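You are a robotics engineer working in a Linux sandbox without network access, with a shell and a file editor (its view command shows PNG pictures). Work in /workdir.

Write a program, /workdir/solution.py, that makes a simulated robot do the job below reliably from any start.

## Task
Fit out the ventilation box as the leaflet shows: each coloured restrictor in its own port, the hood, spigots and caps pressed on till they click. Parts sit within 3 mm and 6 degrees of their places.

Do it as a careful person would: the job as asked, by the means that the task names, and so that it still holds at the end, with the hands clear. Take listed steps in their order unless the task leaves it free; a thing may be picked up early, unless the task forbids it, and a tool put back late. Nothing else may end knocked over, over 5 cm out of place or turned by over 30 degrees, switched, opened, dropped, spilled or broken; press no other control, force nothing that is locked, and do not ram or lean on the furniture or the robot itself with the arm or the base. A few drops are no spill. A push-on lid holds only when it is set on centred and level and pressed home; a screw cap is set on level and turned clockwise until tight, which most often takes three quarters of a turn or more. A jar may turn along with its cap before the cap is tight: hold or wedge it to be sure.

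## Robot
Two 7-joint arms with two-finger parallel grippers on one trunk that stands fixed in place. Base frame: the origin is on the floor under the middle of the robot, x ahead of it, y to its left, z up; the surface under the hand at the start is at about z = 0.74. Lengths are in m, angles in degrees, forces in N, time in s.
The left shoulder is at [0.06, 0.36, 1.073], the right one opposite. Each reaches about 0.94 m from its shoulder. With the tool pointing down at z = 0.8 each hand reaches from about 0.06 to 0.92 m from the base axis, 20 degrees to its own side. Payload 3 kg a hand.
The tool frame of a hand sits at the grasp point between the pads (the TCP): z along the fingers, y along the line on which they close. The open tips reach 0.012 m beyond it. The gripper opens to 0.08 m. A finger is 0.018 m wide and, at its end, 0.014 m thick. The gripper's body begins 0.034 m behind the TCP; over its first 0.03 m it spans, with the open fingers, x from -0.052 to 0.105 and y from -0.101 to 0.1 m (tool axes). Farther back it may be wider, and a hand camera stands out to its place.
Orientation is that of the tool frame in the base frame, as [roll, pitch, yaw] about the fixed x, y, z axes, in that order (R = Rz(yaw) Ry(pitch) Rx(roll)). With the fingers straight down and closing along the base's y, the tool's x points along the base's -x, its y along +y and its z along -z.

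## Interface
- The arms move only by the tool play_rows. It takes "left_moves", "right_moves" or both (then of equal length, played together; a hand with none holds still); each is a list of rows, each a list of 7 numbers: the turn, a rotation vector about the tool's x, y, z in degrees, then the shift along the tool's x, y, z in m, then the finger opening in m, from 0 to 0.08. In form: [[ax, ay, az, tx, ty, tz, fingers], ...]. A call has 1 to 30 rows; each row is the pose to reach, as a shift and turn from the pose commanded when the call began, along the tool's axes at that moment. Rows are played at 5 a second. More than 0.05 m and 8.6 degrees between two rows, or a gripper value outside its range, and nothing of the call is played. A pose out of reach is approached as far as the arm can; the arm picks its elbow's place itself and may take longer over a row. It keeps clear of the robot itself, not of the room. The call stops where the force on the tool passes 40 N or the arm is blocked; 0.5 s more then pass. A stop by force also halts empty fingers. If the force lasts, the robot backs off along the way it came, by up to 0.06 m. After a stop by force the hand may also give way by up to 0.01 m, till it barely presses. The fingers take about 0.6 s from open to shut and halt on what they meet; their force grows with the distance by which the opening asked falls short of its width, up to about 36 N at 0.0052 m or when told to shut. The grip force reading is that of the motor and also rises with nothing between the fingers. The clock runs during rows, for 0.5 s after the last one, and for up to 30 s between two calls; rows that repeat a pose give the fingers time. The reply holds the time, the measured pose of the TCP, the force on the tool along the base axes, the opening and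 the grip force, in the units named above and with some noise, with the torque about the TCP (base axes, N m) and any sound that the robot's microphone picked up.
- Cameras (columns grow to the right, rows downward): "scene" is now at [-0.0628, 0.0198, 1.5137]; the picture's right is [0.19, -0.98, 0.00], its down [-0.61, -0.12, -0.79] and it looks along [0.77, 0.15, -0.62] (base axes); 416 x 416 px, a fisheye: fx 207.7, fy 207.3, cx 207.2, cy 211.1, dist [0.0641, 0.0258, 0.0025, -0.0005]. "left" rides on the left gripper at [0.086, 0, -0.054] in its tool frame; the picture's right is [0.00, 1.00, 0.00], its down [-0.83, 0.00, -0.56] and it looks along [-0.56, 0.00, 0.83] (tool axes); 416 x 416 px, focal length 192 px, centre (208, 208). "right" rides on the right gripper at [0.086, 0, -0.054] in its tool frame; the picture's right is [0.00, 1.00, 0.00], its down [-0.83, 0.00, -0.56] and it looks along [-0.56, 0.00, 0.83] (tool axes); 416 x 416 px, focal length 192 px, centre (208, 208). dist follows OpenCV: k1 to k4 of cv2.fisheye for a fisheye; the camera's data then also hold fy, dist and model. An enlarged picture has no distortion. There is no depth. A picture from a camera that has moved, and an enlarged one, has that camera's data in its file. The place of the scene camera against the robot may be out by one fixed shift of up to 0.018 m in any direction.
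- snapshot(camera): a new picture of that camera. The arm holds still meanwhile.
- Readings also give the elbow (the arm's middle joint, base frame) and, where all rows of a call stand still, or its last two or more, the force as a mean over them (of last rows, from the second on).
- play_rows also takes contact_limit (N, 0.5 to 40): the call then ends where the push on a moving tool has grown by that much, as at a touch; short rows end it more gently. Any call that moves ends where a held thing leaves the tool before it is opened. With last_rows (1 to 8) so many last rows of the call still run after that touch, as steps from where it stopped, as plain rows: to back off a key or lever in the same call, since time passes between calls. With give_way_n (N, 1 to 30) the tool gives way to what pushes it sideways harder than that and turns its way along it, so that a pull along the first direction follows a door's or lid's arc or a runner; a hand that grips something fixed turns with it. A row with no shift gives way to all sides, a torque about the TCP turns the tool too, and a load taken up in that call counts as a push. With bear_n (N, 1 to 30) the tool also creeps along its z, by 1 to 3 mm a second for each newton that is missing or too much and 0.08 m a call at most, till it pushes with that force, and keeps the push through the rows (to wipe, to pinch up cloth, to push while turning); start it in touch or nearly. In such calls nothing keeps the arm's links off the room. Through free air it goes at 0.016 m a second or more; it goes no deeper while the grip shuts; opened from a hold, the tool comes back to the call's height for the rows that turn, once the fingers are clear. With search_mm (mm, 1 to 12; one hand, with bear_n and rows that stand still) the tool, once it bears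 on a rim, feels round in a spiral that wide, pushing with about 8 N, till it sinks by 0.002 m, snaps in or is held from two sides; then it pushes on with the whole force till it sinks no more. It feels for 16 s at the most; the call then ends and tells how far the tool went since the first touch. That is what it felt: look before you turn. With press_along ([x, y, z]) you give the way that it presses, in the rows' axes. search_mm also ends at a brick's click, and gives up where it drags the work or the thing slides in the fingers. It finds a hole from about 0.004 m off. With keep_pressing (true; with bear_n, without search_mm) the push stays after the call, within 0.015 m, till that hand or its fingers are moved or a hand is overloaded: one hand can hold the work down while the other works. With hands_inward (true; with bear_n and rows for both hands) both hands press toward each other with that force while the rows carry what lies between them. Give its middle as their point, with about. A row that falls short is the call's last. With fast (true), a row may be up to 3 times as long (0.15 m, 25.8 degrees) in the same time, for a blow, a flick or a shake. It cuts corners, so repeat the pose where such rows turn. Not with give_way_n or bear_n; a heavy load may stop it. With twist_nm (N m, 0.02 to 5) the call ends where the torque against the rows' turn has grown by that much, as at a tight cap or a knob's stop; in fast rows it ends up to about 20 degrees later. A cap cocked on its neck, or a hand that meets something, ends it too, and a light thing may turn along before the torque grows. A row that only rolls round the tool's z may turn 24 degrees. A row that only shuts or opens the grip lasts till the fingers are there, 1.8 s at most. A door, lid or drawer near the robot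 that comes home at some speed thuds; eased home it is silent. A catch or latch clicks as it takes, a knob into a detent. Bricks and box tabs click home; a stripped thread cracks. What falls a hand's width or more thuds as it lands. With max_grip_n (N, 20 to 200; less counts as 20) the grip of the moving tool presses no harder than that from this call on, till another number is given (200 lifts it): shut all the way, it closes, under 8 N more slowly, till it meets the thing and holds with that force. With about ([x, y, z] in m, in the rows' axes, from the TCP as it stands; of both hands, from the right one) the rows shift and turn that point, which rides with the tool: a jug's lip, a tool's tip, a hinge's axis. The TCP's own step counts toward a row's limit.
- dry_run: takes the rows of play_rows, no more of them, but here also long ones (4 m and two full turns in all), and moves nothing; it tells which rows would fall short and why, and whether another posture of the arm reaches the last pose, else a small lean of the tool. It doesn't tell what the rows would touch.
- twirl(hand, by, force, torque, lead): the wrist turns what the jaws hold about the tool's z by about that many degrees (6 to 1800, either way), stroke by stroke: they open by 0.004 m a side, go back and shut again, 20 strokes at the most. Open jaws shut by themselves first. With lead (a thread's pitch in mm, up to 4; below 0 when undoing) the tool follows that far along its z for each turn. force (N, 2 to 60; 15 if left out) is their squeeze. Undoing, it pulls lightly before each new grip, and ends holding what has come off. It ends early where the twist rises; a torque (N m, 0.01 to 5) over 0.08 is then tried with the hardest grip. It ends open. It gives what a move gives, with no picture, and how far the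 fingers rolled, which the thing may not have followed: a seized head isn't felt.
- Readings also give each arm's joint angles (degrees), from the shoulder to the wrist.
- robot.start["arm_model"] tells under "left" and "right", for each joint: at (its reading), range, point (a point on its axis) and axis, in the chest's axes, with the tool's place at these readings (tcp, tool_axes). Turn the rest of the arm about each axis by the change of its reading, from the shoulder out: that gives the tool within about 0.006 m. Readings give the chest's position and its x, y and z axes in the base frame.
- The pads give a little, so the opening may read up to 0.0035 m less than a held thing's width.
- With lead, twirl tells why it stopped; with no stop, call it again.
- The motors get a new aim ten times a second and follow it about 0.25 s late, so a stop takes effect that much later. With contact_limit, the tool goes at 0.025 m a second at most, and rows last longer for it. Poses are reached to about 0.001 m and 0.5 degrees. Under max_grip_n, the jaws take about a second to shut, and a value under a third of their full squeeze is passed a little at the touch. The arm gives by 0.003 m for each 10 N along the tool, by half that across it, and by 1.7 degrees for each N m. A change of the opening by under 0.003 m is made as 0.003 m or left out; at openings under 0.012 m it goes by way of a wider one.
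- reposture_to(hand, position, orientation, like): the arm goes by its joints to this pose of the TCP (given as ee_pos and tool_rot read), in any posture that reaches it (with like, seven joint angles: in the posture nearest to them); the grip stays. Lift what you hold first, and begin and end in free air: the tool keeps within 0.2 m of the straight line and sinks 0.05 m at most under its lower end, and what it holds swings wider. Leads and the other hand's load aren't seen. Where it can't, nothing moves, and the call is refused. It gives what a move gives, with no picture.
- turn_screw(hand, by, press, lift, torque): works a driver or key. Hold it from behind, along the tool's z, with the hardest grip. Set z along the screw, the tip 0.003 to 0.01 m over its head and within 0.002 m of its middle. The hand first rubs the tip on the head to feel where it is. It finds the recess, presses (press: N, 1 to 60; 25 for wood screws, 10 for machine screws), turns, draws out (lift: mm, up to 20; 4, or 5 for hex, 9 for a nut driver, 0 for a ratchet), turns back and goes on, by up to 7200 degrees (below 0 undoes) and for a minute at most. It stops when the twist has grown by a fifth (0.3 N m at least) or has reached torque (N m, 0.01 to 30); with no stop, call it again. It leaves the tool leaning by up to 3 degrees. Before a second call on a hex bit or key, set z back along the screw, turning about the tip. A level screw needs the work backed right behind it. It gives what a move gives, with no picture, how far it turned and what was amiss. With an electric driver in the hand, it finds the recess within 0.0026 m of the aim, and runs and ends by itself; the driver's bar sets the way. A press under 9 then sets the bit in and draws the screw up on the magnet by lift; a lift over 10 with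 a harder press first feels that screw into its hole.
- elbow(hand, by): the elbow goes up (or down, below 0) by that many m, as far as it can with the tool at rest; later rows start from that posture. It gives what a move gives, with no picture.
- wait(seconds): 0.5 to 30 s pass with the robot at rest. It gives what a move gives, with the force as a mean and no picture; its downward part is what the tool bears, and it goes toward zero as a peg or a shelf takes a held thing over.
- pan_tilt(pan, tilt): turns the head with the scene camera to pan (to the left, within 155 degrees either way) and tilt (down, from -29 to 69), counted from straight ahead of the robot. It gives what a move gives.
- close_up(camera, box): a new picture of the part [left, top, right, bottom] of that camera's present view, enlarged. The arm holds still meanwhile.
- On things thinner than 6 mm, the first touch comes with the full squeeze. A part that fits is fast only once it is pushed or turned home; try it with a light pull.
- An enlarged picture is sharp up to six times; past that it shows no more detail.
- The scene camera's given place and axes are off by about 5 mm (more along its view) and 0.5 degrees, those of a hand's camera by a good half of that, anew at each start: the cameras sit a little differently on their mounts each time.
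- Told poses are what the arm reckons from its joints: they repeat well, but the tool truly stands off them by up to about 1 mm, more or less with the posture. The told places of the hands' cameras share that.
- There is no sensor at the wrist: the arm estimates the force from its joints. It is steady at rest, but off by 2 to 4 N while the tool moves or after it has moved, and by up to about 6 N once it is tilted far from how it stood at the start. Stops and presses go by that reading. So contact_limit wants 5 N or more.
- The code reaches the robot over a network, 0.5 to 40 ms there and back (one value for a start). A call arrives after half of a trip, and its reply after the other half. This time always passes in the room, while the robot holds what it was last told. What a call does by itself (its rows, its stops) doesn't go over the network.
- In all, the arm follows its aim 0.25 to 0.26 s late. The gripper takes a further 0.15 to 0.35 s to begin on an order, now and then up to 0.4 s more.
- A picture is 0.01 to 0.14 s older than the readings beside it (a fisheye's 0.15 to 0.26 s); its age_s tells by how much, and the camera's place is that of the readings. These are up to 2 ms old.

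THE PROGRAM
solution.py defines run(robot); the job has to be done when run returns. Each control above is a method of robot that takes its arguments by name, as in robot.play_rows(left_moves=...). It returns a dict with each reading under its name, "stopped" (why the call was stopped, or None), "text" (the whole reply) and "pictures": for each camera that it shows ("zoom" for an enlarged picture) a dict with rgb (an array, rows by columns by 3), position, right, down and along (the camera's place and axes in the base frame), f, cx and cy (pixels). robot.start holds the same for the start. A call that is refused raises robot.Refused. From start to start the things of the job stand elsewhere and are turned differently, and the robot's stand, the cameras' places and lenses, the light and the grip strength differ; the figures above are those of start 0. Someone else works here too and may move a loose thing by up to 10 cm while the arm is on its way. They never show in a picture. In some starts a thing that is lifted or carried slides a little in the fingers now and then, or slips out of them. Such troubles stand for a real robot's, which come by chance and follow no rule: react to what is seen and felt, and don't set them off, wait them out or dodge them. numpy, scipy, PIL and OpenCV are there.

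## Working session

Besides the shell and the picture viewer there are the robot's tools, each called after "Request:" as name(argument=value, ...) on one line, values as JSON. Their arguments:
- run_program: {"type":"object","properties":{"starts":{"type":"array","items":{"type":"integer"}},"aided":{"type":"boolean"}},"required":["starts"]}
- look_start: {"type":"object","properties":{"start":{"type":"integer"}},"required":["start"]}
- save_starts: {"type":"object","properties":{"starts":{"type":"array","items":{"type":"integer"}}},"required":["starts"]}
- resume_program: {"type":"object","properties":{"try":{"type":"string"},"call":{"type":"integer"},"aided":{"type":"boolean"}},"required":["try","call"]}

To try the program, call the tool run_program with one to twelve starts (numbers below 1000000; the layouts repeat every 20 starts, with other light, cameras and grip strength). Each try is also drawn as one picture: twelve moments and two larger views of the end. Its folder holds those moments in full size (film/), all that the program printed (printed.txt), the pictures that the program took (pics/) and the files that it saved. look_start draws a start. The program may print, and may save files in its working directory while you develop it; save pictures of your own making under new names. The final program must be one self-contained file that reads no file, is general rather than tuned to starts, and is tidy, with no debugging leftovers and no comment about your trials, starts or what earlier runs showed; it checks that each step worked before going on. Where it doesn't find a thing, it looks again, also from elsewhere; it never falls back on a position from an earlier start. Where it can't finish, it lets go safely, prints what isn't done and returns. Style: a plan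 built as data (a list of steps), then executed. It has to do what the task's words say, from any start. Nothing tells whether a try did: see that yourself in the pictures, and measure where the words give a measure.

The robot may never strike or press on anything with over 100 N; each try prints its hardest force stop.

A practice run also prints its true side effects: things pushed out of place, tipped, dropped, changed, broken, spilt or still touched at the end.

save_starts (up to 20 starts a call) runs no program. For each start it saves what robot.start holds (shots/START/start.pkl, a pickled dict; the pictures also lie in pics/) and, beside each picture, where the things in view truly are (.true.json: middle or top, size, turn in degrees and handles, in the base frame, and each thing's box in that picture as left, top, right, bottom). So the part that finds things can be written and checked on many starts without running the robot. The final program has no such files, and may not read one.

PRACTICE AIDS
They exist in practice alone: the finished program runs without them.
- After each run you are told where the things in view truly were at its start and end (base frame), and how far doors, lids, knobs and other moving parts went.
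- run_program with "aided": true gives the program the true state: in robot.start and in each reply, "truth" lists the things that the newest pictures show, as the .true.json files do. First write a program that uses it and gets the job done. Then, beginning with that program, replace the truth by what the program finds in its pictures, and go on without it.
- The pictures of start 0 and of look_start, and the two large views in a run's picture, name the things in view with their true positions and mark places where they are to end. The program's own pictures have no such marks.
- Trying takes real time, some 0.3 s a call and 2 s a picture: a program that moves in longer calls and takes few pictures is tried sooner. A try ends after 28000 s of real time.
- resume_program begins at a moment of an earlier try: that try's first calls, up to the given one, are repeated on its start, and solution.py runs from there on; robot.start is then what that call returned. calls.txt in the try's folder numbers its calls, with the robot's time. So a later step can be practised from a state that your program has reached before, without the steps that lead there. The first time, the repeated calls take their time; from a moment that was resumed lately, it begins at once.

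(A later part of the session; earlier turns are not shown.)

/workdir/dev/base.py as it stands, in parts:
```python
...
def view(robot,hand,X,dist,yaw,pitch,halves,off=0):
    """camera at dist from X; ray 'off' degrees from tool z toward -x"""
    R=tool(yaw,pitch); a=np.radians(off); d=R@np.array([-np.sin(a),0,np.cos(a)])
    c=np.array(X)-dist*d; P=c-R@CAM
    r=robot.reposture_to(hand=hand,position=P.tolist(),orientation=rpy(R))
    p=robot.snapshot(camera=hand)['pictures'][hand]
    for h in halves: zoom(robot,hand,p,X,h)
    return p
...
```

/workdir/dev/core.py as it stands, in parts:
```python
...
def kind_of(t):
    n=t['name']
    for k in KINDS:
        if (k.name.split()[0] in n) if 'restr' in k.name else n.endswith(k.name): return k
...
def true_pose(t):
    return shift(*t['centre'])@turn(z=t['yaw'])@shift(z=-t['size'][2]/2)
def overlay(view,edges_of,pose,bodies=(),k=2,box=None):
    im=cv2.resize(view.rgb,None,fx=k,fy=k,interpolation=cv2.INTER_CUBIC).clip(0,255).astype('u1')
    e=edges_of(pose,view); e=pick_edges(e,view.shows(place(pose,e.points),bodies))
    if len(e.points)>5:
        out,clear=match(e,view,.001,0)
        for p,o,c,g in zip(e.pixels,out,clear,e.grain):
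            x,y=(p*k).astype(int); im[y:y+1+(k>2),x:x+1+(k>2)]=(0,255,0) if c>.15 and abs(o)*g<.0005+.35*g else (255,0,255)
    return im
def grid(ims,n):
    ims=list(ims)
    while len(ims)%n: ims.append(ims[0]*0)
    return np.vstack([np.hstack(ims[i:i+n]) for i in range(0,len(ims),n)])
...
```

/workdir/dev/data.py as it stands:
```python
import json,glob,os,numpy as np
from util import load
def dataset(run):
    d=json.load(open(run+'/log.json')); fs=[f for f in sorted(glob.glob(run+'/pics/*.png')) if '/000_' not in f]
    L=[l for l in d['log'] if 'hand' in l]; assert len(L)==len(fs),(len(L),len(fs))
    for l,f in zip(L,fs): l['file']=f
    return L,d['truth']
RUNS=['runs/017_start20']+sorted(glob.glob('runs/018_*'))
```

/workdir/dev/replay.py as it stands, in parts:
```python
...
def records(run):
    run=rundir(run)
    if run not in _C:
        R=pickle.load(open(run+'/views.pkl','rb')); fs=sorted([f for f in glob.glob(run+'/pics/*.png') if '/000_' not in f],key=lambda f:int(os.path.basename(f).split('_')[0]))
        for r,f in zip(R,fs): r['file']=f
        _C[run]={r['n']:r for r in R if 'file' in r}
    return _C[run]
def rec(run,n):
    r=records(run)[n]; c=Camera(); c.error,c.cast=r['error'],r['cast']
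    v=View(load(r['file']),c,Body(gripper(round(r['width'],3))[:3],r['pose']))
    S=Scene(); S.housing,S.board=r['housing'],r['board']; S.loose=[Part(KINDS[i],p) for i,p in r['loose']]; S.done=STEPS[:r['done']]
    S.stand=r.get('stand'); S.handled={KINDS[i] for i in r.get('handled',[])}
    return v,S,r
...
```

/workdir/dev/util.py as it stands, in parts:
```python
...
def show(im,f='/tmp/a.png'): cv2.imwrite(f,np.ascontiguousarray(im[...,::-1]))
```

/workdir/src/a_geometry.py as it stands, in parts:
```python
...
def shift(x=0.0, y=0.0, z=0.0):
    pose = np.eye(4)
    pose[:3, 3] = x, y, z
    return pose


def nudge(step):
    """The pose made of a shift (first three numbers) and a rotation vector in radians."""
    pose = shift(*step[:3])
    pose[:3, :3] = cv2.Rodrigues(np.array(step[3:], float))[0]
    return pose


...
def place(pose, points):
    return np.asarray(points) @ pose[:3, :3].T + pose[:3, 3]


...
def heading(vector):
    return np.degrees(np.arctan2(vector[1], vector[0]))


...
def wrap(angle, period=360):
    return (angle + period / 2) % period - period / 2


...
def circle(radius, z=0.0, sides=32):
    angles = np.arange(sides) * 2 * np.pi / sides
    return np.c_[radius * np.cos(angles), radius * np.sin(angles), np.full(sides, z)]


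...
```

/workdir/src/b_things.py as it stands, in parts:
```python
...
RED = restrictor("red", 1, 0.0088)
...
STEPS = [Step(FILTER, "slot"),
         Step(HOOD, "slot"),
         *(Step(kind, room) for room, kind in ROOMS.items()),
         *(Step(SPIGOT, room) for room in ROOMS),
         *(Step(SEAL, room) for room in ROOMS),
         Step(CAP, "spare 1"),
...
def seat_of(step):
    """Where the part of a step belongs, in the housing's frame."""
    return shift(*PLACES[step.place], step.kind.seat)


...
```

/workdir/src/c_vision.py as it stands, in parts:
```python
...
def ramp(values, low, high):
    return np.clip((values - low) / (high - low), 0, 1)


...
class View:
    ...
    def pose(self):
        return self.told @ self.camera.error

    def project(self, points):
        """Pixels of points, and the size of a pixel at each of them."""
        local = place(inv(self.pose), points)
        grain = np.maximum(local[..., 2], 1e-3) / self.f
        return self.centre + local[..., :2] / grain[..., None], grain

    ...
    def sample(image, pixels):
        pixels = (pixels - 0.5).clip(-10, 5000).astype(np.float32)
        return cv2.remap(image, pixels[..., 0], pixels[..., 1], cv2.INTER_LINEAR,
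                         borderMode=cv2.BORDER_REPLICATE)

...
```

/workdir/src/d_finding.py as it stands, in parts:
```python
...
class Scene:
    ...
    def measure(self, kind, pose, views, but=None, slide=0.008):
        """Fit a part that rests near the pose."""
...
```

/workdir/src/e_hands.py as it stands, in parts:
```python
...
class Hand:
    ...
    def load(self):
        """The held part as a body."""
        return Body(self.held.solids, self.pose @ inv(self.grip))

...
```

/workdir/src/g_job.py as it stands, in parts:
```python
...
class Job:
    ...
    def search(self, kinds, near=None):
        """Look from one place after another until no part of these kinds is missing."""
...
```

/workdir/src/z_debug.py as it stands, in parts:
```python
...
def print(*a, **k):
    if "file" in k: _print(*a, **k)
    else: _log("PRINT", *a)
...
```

View /workdir/runs/021_start101/film.png

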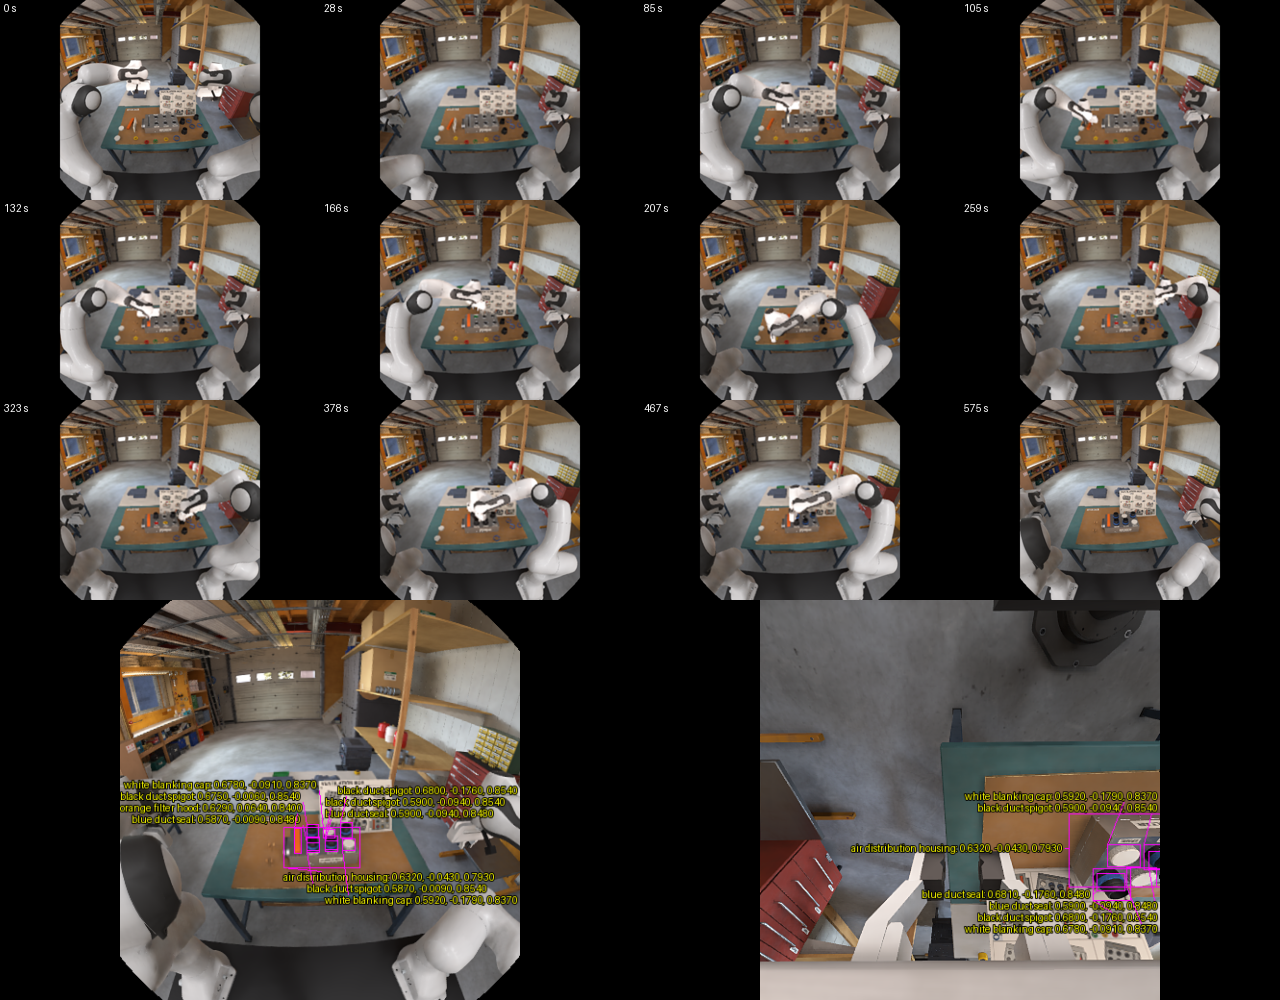

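```bash
cd /workdir && awk '/STEP.*red/,/STEP.*spigot bed 2/' runs/021_start120/log.txt | grep -v track | cut -c1-130 | head -34; cat > /tmp/t29.py <<'E'
import sys; sys.path.insert(0,'/workdir/dev')
from replay import *
ims=[]
for run in sys.argv[1:]:
    R=records(run); ns=[n for n,r in R.items() if r['done']==5 and r['by'] in('inspect','take','sits','see_home')]
    print(run,ns)
    for n in ns[:2]+ns[-1:]:
        v,S,r=rec(run,n); t=[t for t in r['truth'] if 'red' in t['name']][0]
        if v.f<200: continue
        c=v.project(t['centre'])[0].astype(int); im=overlay(v,partial(part_edges,RED),true_pose(t),k=1); im=v.rgb.clip(0,255).astype('u1')
        ims.append(cv2.resize(cv2.getRectSubPix(im,(240,240),tuple(map(float,c))),(270,270)))
show(grid(ims,6))
E
python /tmp/t29.py 021_start120 021_start108 021_start105 021_start101
```

```text
 211.5 STEP #152 red restrictor study
 211.5  #152 take left cost 3.2 lean 14 [583.  23. 749.] 
 222.2   #159 measure 0.92/0.25 [-0.1 -0.9 -1.2] slant 0 vs truth [ 0.2  0.4 -1.2]
 227.7   #162 feel from [-0.6 -0.4] to [ 0.1 -0.3  0.4] F [ 2.3 -0.9  0.6]
 230.4   w 0.0107 twist -99 q [   0   40   33  114  -61   32 -100]
 235.4   #167 grip 0.87 [-0.3  0.3 -0.2  0.  -0.   0. ] w 0.0107 vs truth [-0.2 -1.1 -0.8]
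 236.7   #169 grip 0.96 [-0.1  0.2 -0.2  0.1 -0.  -0. ] w 0.0107 vs truth [ 0.2 -1.2 -1.5]
 236.7   #170 grip 0.85,0.87 [ 0.1  0.1 -0.4 -0.1  0.1  0.2] w 0.0107 vs truth [ 0.3 -0.1 -1.1]
 239.2   #172 feel from [ 0.  -0.3] to [-0.2 -0.3 -0.7] F [ 0.9 -0.5  0. ]
 241.8   #175 sits 0.86/0.07 [ 0.   0.6 -0.3  0.1  0.4 -2. ] True vs truth [-0.  -0.6 -0.3] yaw 16
 241.8 STEP #175 spigot lounge
 241.8  #175 take left cost 0.2 lean 0 [ 562. -196.  749.] 
 248.0   #179 measure 0.95/0.20 [ 0.1 -2.3  0.1] slant 0 vs truth [-0.4  0.7  0. ]
 253.1   #182 feel from [ 0.4 -0.6] to [-1.   0.1  0.6] F [-0.2 -0.6  0.1]
 257.6 PRINT spigot at lounge: the fingers did not close on the spigot
 257.6 STEP #185 spigot lounge
 257.6  #185 take left cost 0.2 lean 0 [ 563. -198.  749.] 
 262.9   #189 measure 0.00/0.20 [-1.5  0.3 -0. ] slant 0 vs truth [-23.9  89.2   0. ]
 262.9   #190 discover ['spi'] missing []
 262.9 PRINT spigot at lounge: the spigot is not where it was
 262.9 STEP #190 spigot lounge
 262.9  #190 take left cost 0.3 lean 0 [549. -59. 749.] 
 267.9   #194 measure 0.97/0.16 [2.1 0.5 0.3] slant 0 vs truth [1.  0.7 0.1]
 273.1   #197 feel from [ 0.5 -0.6] to [0.2 0.  0. ] F [ 0.8 -0.6  0.5]
 276.6   w 0.0466 twist -40 q [  6  45  37 103 -37  45 -62]
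 280.8   #202 grip 0.85 [-0.4  0.2  0.2  0.   0.  -0. ] w 0.0466 vs truth [ 0.9  0.8 -0.6]
 282.1   #204 grip 0.83,0.81 [0.2 0.4 0.2 0.  0.1 0. ] w 0.0466 vs truth [ 1.1 -0.3 -0.3]
 282.1   #205 grip 0.88 [-0.3 -0.  -0.   0.1 -0.1  0. ] w 0.0466 vs truth [ 0.9  0.4 -0.3]
 286.8   #209 feel from [-0.3  0.2] to [ 0.4 -0.3  3.6] F [ 0.7 -0.8  1. ]
 291.1   #213 press True [ 2 -0  8]-0.1 [-0  1 17]-0.3 [ 3 -1 22]-1.2 [3 0 3]-1.2
 293.7   #216 sits 0.80/0.21 [-0.4  0.1 -0.2 -0.1  0.2 -1.7] True vs truth [ 0.8  0.1 -0. ] 
 293.7 STEP #216 spigot bed 1
 293.7  #216 take right cost 0.2 lean 0 [550. -57. 749.] 
 303.7   #221 measure 0.06/0.20 [11.1  1.   0.2] slant 0 vs truth [-210.5   53.1    0.1]
021_start120 [156, 159, 175]
021_start108 [165, 168, 185]
021_start105 [146, 149, 168]
021_start101 [149, 152, 171]
```

View /tmp/a.png

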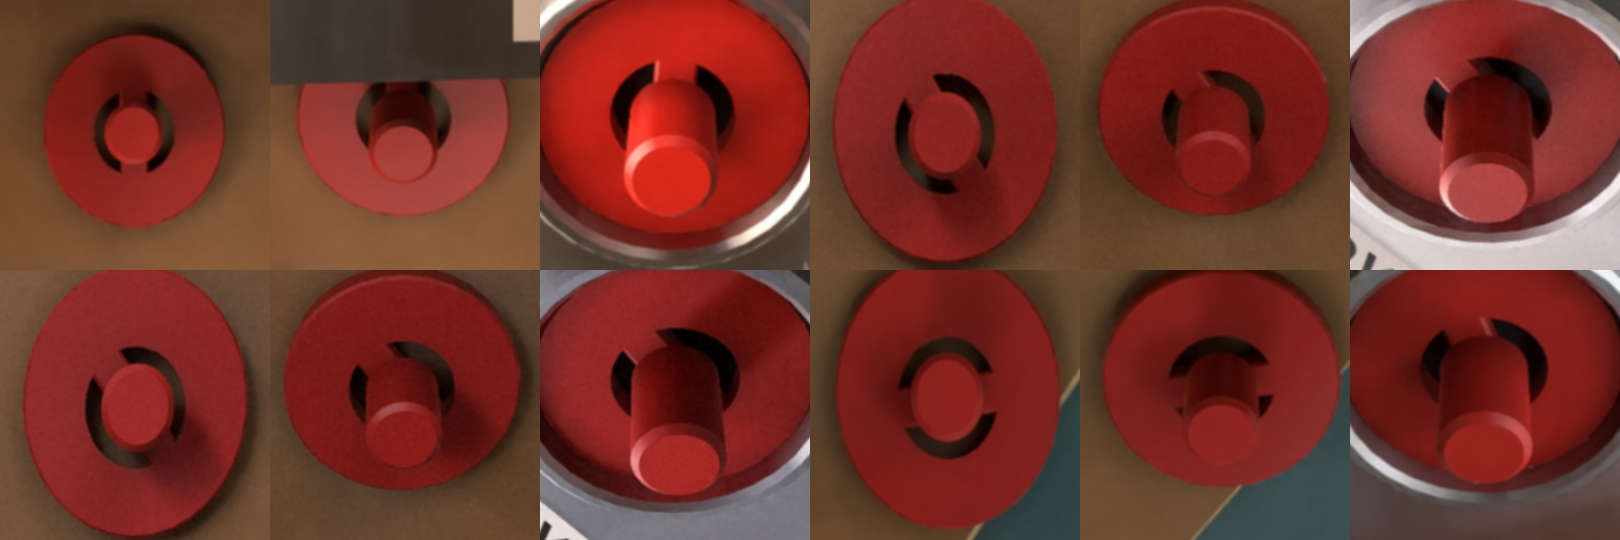

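```bash
cd /workdir && cat > /tmp/t30.py <<'E'
import sys; sys.path.insert(0,'/workdir/dev')
from replay import *
for run in sys.argv[1:]:
    R=records(run)
    for d in range(2,6):
        K=STEPS[d].kind; out=[]
        for n,r in R.items():
            if r['done']!=d: continue
            ts=[t for t in r['truth'] if kind_of(t) is K]
            if not ts: continue
            if r['held'] is not None:
                P=r['pose']@inv(r['grip']); t=min(ts,key=lambda t:norm(P[:3,3]-t['centre'])); out.append('%.0f'%wrap(t['yaw']-heading(P[:,0]),180))
            elif r['by'] in('sits','see_home'):
                P=r['housing']@seat_of(STEPS[d]); t=min(ts,key=lambda t:norm(P[:3,3]-t['centre'])); out.append('seat %.0f'%wrap(t['yaw']-heading(P[:,0]),180))
        print(run[-3:],K.name[:3],' '.join(out),end=' | ')
    print()
E
python /tmp/t30.py 021_start101 021_start105 021_start108 021_start120
```

```text
101 gre 2 2 2 seat 2 | 101 yel -0 -0 -0 seat -0 | 101 yel 3 3 3 seat 3 | 101 red 0 -0 -0 seat -1 | 
105 gre 0 1 1 seat 1 | 105 yel 2 3 3 seat 3 | 105 yel 2 2 2 seat 2 | 105 red -5 -5 -4 seat -4 | 
108 gre 0 1 1 seat 1 | 108 yel -3 -3 -3 seat -4 | 108 yel 0 0 0 seat 0 | 108 red -5 -6 -6 seat -6 | 
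120 gre 1 0 0 seat 1 | 120 yel -3 -4 -4 seat -3 | 120 yel 2 2 2 seat 1 | 120 red 16 16 16 seat 16 | 
```

```bash
cd /workdir && cat > /tmp/t31.py <<'E'
import sys; sys.path.insert(0,'/workdir/dev')
from replay import *
def bar_yaw(kind,pose,view):
    hole=kind.solids[-2].corners[:,0].max()
    along,across=np.meshgrid(np.linspace(0.0068,hole-0.0006,8),np.linspace(-.0045,.0045,19))
    ok=np.hypot(along,across)<hole-.0004
    pts=np.c_[along[ok],across[ok],np.full(ok.sum(),.0052)]
    return pts
def polar(kind,pose,view):
    hole=kind.solids[-2].corners[:,0].max()
    rings=np.array([circle(r,.0052,360) for r in np.linspace(.0069,hole-.0007,6)])
    px,_=view.project(place(pose,rings)); col=np.log(view.sample(view.rgb,px)+4)
    disc=np.log(view.sample(view.rgb,view.project(place(pose,circle(hole+.0012,.0048,360)[None]))[0])+4)
    like=-norm(col-np.median(disc[0],axis=0),axis=-1).clip(0,CL)
    like-=like.mean(1,keepdims=True)
    half=np.degrees(np.arcsin(.0024/np.linspace(.0069,hole-.0007,6)))
    ang=np.arange(360)
    sc=[ (like*ramp(half[:,None]-abs(wrap(ang-y,180)),-5,5)).sum() for y in range(180)]
    return int(np.argmax(sc))
data=[]
for run in sys.argv[1:]:
    R=records(run); ns=sorted(R)
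    for a,b in zip(ns,ns[1:]):
        r=R[a]
        if r['by'] in('inspect','take') and R[b]['by']==r['by'] and 2<=r['done']<6 and r['pose'][2,3]>.93:
            v,S,_=rec(run,a); v2,_,_=rec(run,b)
            if v.f<200 or v2.f<200: continue
            K=STEPS[r['done']].kind
            ps=[p for p in S.loose if p.kind is K]; p=min(ps,key=lambda p:norm(v.project(p.pose[:3,3])[0]-208))
            t=min([t for t in r['truth'] if kind_of(t) is K],key=lambda t:norm(p.pose[:3,3]-t['centre']))
            f=S.measure(K,p.pose,[v,v2],p); g=S.measure(K,p.pose,[v],p)
            if f.support>.5: data.append((K,v,t,f,g))
for name in 'gyr':
    D=[d for d in data if d[0].name[0]==name]
    print(name,'both',np.array([wrap(heading(f.pose[:,0])-t['yaw'],180) for K,v,t,f,g in D]).round())
    print(name,'over',np.array([wrap(heading(g.pose[:,0])-t['yaw'],180) for K,v,t,f,g in D]).round())
    for CL in (.4,.8,2): print(name,'pol ',np.array([wrap(heading(g.pose[:,0])+polar(K,g.pose,v)-t['yaw'],180) for K,v,t,f,g in D]).round())
E
python /tmp/t31.py 021_start101 021_start105 021_start108 021_start120 020_start20 020_start35 020_start51
```

```text
g both [-2. -0.  0. -1. -1. -0.  0.  1. -2.]
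g over [-4. -2.  2. -3. -3. -2. -2. -3. -2.]
g pol  [ 0. -0. -0. -0. -0. -0. -0. -0. -0.]
g pol  [-1. -0. -0. -0. -0. -0.  1. -1. -0.]
g pol  [-1. -0. -0. -0. -0. -0.  2. -1. -0.]
y both [ 0. -3. -3. -2.  4. -1.  4. -2.  3.  0. -1. -1. -1.  0.  1.]
y over [ 4. -3. -4.  2.  4. -0.  4. -3.  4.  3.  4. -4.  4.  3. -4.]
y pol  [ 0.  1. -1. -1. -1.  2. -1. -0. -0. -0.  3.  1.  1.  0. -1.]
y pol  [ 0.  1. -1. -1.  0.  1. -1. -0. -0. -0.  3.  1.  1.  0. -1.]
y pol  [ 1.  1. -1. -1.  1. -0.  1. -0.  1. -0.  2.  1.  1.  0. -1.]
r both [ -3.   5.   5. -16.   1.   6.   5.]
r over [ 4.  5. -7.  6.  1.  5. 17.]
r pol  [ 1. -1. -1. -1.  1.  0. -4.]
r pol  [ 2. -1.  1.  1.  1.  0. -2.]
r pol  [  1.   0.   1.   2. -89.   1.  -1.]
```

```bash
cd /workdir && awk '/STEP.*seal lounge/,/STEP.*seal bed 1/' runs/021_start105/log.txt | grep -v track | cut -c1-140 | head -24; echo; awk '/STEP.*cap spare 1/,/STEP.*cap spare 2/' runs/021_start105/log.txt | grep -v -e track| cut -c1-140 | sed -n '5,20p'; echo;  awk '/STEP.*hood/,/STEP.*green/' runs/021_start101/log.txt | grep -v -e track| cut -c1-140 | sed -n '3,20p'; echo; awk '/STEP.*cap spare 1/,/STEP.*cap spare 2/' runs/021_start108/log.txt | grep -v -e track -e ' grip '| cut -c1-140 | head -14; grep -A3 -B3 '#271' runs/021_start108/log.txt | cut -c1-120;  grep ' q ' runs/021_start108/log.txt | tail -8
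```

```text
 368.5 STEP #269 seal lounge
 368.5  #269 take right cost 3.1 lean 26 [ 652. -369.  746.] 
 377.8   #273 measure 0.99/0.34 [1.1 2.1 2.1] slant 15 vs truth [-1.   1.4  0.3]
 382.1   #276 measure 0.99/0.68 [1.  1.6 2.8] slant 15 vs truth [-1.   0.9  1. ]
 390.5   #280 feel from [-0.2 -3.2] to [0.2 0.2 0.4] F [-0.2  1.1  0.6]
 394.4 PRINT seal at lounge: the fingers did not close on the seal
 394.4 STEP #283 seal lounge
 394.4  #283 take right cost 3.2 lean 26 [ 653. -368.  749.] 
 404.4   #287 measure 0.99/0.23 [-0.6 -2.1 -0.2] slant 14 vs truth [-1.8 -0.2  0.8]
 409.1   #290 measure 0.87/0.61 [-0.4 -2.  -0.3] slant 14 vs truth [-1.5  0.1  0.7]
 415.7   #294 feel from [-0. -3.] to [ 0.2  0.  -0.7] F [ 2.  -0.4  1. ]
 419.5 PRINT seal at lounge: the fingers did not close on the seal
 419.5 STEP #297 seal lounge
 419.5  #297 take right cost 3.2 lean 26 [ 653. -370.  749.] 
 428.7   #301 measure 1.00/0.24 [ 0.5 -0.6  0.3] slant 15 vs truth [-0.9 -0.7  0.9]
 433.6   #304 measure 0.91/0.58 [ 0.3  0.8 -0.9] slant 16 vs truth [-1.1  0.6 -0.2]
 446.3   #310 feel from [-0.1 -3.8] to [ 0.4  0.3 -0.4] F [-0.6  2.4  2.5]
 449.0   w 0.0035 twist 32 q [-128  -48  124  124  106   55  -95]
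 453.9   #315 grip 0.95 [-1.3 -0.2 -0.7  0.9 -0.3 -1.4] w 0.0035 vs truth [-0.7 -0.1  2. ]
 453.9 PRINT seal at lounge: the seal cannot be set in as it is held
 460.8   #318 feel from [-0.4  0.1] to [0.1 0.6 0.4] F [ 0.9 -0.6  2.4]
 462.3   #319 feel from [0.1 0.6] to [-0.  -0.3  6. ] F [-2.   0.2  2.7]
 464.8 STEP #321 seal lounge
 464.8  #321 take left cost 1.1 lean 0 [563.  51. 749.] 

 598.5   w 0.0565 twist 9 q [-22  24  24 139 -26  22 -18]
 603.0   #426 grip 0.86 [ 0.1  0.1 -0.  -0.2 -0.1  0. ] w 0.0565 vs truth [-0.2  0.1 -0.2]
 604.6   #428 grip 0.89 [ 0.3 -0.1  0.1 -0.  -0.1 -0. ] w 0.0565 vs truth [-0.2  0.4  0.3]
 604.6   #429 grip 0.82,0.83 [-0.1  0.  -0.  -0.  -0.  -0. ] w 0.0565 vs truth [-0.1  0.3  0.3]
 607.7   #431 feel from [0.4 0.1] to [0.7 0.2 9.9] F [-0.1  0.1 -0.2]
 610.9   #435 grip 0.85 [-0.2 -0.3  0.1 -0.   0.2  0. ] w 0.0565 vs truth [-0.3 -0.2  0.2]
 612.5   #437 grip 0.88 [-0.2  0.2 -0.1  0.1  0.1  0. ] w 0.0565 vs truth [ 0.2 -0.3  0.4]
 612.5   #438 grip 0.81,0.83 [ 0.1  0.1 -0.1  0.1  0.2  0. ] w 0.0565 vs truth [ 0.2 -0.2  0.5]
 618.3   #443 feel from [-0.1 -0.3] to [ 0.5 -0.5  4.4] F [-1.   0.   1.4]
 626.7   #449 feel from [ 0.2 -0.2] to [ 0.1 -0.1  5.8] F [-0.7 -1.2  0. ]
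 629.9   #452 press True [-1 -0  7]-0.3 [-4  1 14]-1.4 [-0 -1  0]-1.3
 632.8 STEP #454 cap spare 2

 100.5   #48 measure 0.96/0.37 [-1.   1.8 -0. ] slant 0 vs truth [-0.6 -0.1  0.6]
 108.2   #53 feel from [0.1 0.3] to [-0.2  0.6  0.7] F [0.6 0.7 1.7]
 111.4   w 0.0252 twist 42 q [-15  34  23 119 -25  32  14]
 115.0   #58 grip 0.99 [ 0.2  0.8 -0.1 -0.   0.4  0.1] w 0.0252 vs truth [ 0.  -0.8 -0.8]
 116.2   #60 grip 1.00 [ 0.2 -0.5 -0.   0.   0.2  0.2] w 0.0252 vs truth [-0.7 -1.  -1.3]
 116.2   #61 grip 0.97 [-0.2 -0.1 -0.1  0.  -0.1 -0. ] w 0.0252 vs truth [-0.5 -1.1 -1.1]
 120.8   #64 feel from [-0.2 -0. ] to [-0.1 -0.3  3.9] F [-0.2  0.3  1.6]
 132.3   #72 feel from [-0.2  0. ] to [-0.1 -0.2  5.5] F [-1.1  0.3  0.6]
 136.7   #76 press True [-1  1  9]-0.2 [-2  2 18]-0.5 [-5  4 26]-1.5 [-1  2  3]-1.2
 139.4 STEP #78 green restrictor lounge

 492.0 STEP #392 cap spare 1
 492.0  #392 take right cost 0.7 lean 0 [315. 291. 749.] 
 497.7 PRINT cap at spare 1: the right hand fell short
 497.7 STEP #394 cap spare 1
 497.7  #394 take right cost 0.7 lean 0 [315. 291. 749.] 
 499.1 PRINT cap at spare 1: the right hand fell short
 499.1 STEP #395 cap spare 1
 499.1  #395 take right cost 0.7 lean 0 [315. 291. 749.] 
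 500.5 PRINT cap at spare 1: the right hand fell short
 500.5 STEP #396 cap spare 1
 500.5  #396 take left cost 0.7 lean 0 [315. 291. 749.] 
 510.0   #401 measure 0.98/0.18 [ 0.6 -0.   0.2] slant 0 vs truth [-0.1 -0.9  0.1]
 515.9   #405 feel from [-0.2  0.2] to [ 0.7 -0.5 -0.5] F [0.6 0.2 1.3]
 518.8   w 0.0566 twist 13 q [-53 -59 103 170  96  58 -88]
 347.3 STEP #266 spigot study
 347.3  #266 take right cost 0.1 lean 0 [ 376. -153.  749.] 
 351.6   #270 measure 0.00/0.20 [-3.7 -2.5  0. ] slant 0 vs truth [ 43.6 222.    4. ]
 351.6   #271 discover [] missing ['spi']
 351.6 PRINT spigot at study: the spigot is not where it was
 351.6 STEP #271 spigot study
 355.3   #274 discover ['spi'] missing []
 355.3  #274 take right cost 0.1 lean 0 [ 331. -373.  745.] 
 359.4   #277 measure 0.92/0.20 [-0.2  0.3  0.3] slant 12 vs truth [ 0.7 -0.7 -0.1]
 333.5   w 0.0479 twist -7 q [ 16   6  15 160  -8  14 -47]
 372.2   w 0.0467 twist -29 q [ -78  -27   88  170   83   38 -138]
 401.5   w 0.0042 twist 23 q [-92 -67 109 125  80  62 -69]
 431.4   w 0.0046 twist -56 q [-113  -35  117  148   77   44 -160]
 454.7   w 0.0042 twist -45 q [ -84  -40  114  148   74   38 -140]
 479.2   w 0.0049 twist -45 q [ -96  -52  121  122   66   48 -132]
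 518.8   w 0.0566 twist 13 q [-53 -59 103 170  96  58 -88]
 556.0   w 0.0574 twist 27 q [-111  -58  107  148   85   54  -72]
```

```bash
cd /workdir && cat > /tmp/t32.py <<'E'
import sys,re,pickle; sys.path.insert(0,'/workdir/dev')
from core import *
st=pickle.load(open('shots/0/start.pkl','rb')); M=st['arm_model']
print({k:M['right'][k] for k in ('range',)})
def fk(side,q):
    m=M[side]; T=np.eye(4); pts=[]
    for p,a,q0,qi in zip(m['point'],m['axis'],m['at'],q):
        pts.append(place(T,p)); T=T@shift(*p)@nudge([0,0,0,*np.radians(qi-q0)*np.array(a)])@shift(*-np.array(p))
    return np.array(pts)+st['chest position']
for run in sorted(glob.glob('runs/021*')):
    side=None; out=[]
    for l in open(run+'/log.txt'):
        if ' take ' in l: side='left' if 'left' in l else 'right'
        m=re.search(r' q \[(.*)\]',l)
        if m: P=fk(side,[float(x) for x in m.group(1).split()]); out.append('%s%.2f/%.2f'%(side[0],P[3,2],P[5,2]))
    print(' '.join(out))
E
python /tmp/t32.py
```

```text
{'range': [[-164.0, 164.0], [-99.0, 99.0], [-164.0, 164.0], [6.0, 174.0], [-164.0, 164.0], [-33.0, 179.0], [-209.0, 119.0]]}
l1.32/1.06 l1.29/1.00 l1.32/1.01 r1.33/1.01 r1.20/1.01 r1.28/1.01 r1.25/1.03 r1.37/1.03 r1.34/1.03 r1.27/1.03 r1.34/1.00 r1.26/1.01 r1.30/1.00 r1.30/1.00 l1.36/1.00 l1.32/1.01
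l1.28/1.06 l1.26/1.01 l1.31/1.01 r1.25/1.01 l1.33/1.01 l1.33/1.01 l1.18/1.02 r1.29/1.03 r1.32/1.03 r1.25/1.03 r1.25/1.00 l1.28/1.00 r1.26/1.00 r1.21/1.00 r1.18/1.01 l1.33/1.00 l1.28/1.00
l1.37/1.06 l1.32/1.00 l1.28/1.01 l1.23/1.01 l1.22/0.98 l1.28/1.01 l1.22/1.03 r1.35/1.03 r1.38/1.03 r1.36/1.03 r1.17/1.00 r1.31/1.01 r1.29/1.01 r1.23/1.00 l1.22/1.00 l1.22/1.00
l1.28/1.05 l1.29/1.06 l1.23/1.01 l1.33/1.01 l1.30/1.01 l1.31/1.01 l1.27/1.00 l1.25/1.02 r1.33/1.02 r1.36/1.01 r1.21/1.01 l1.11/0.98 r1.30/1.01 r1.25/1.00 r1.24/1.00 l1.32/1.01 l1.29/1.00
```

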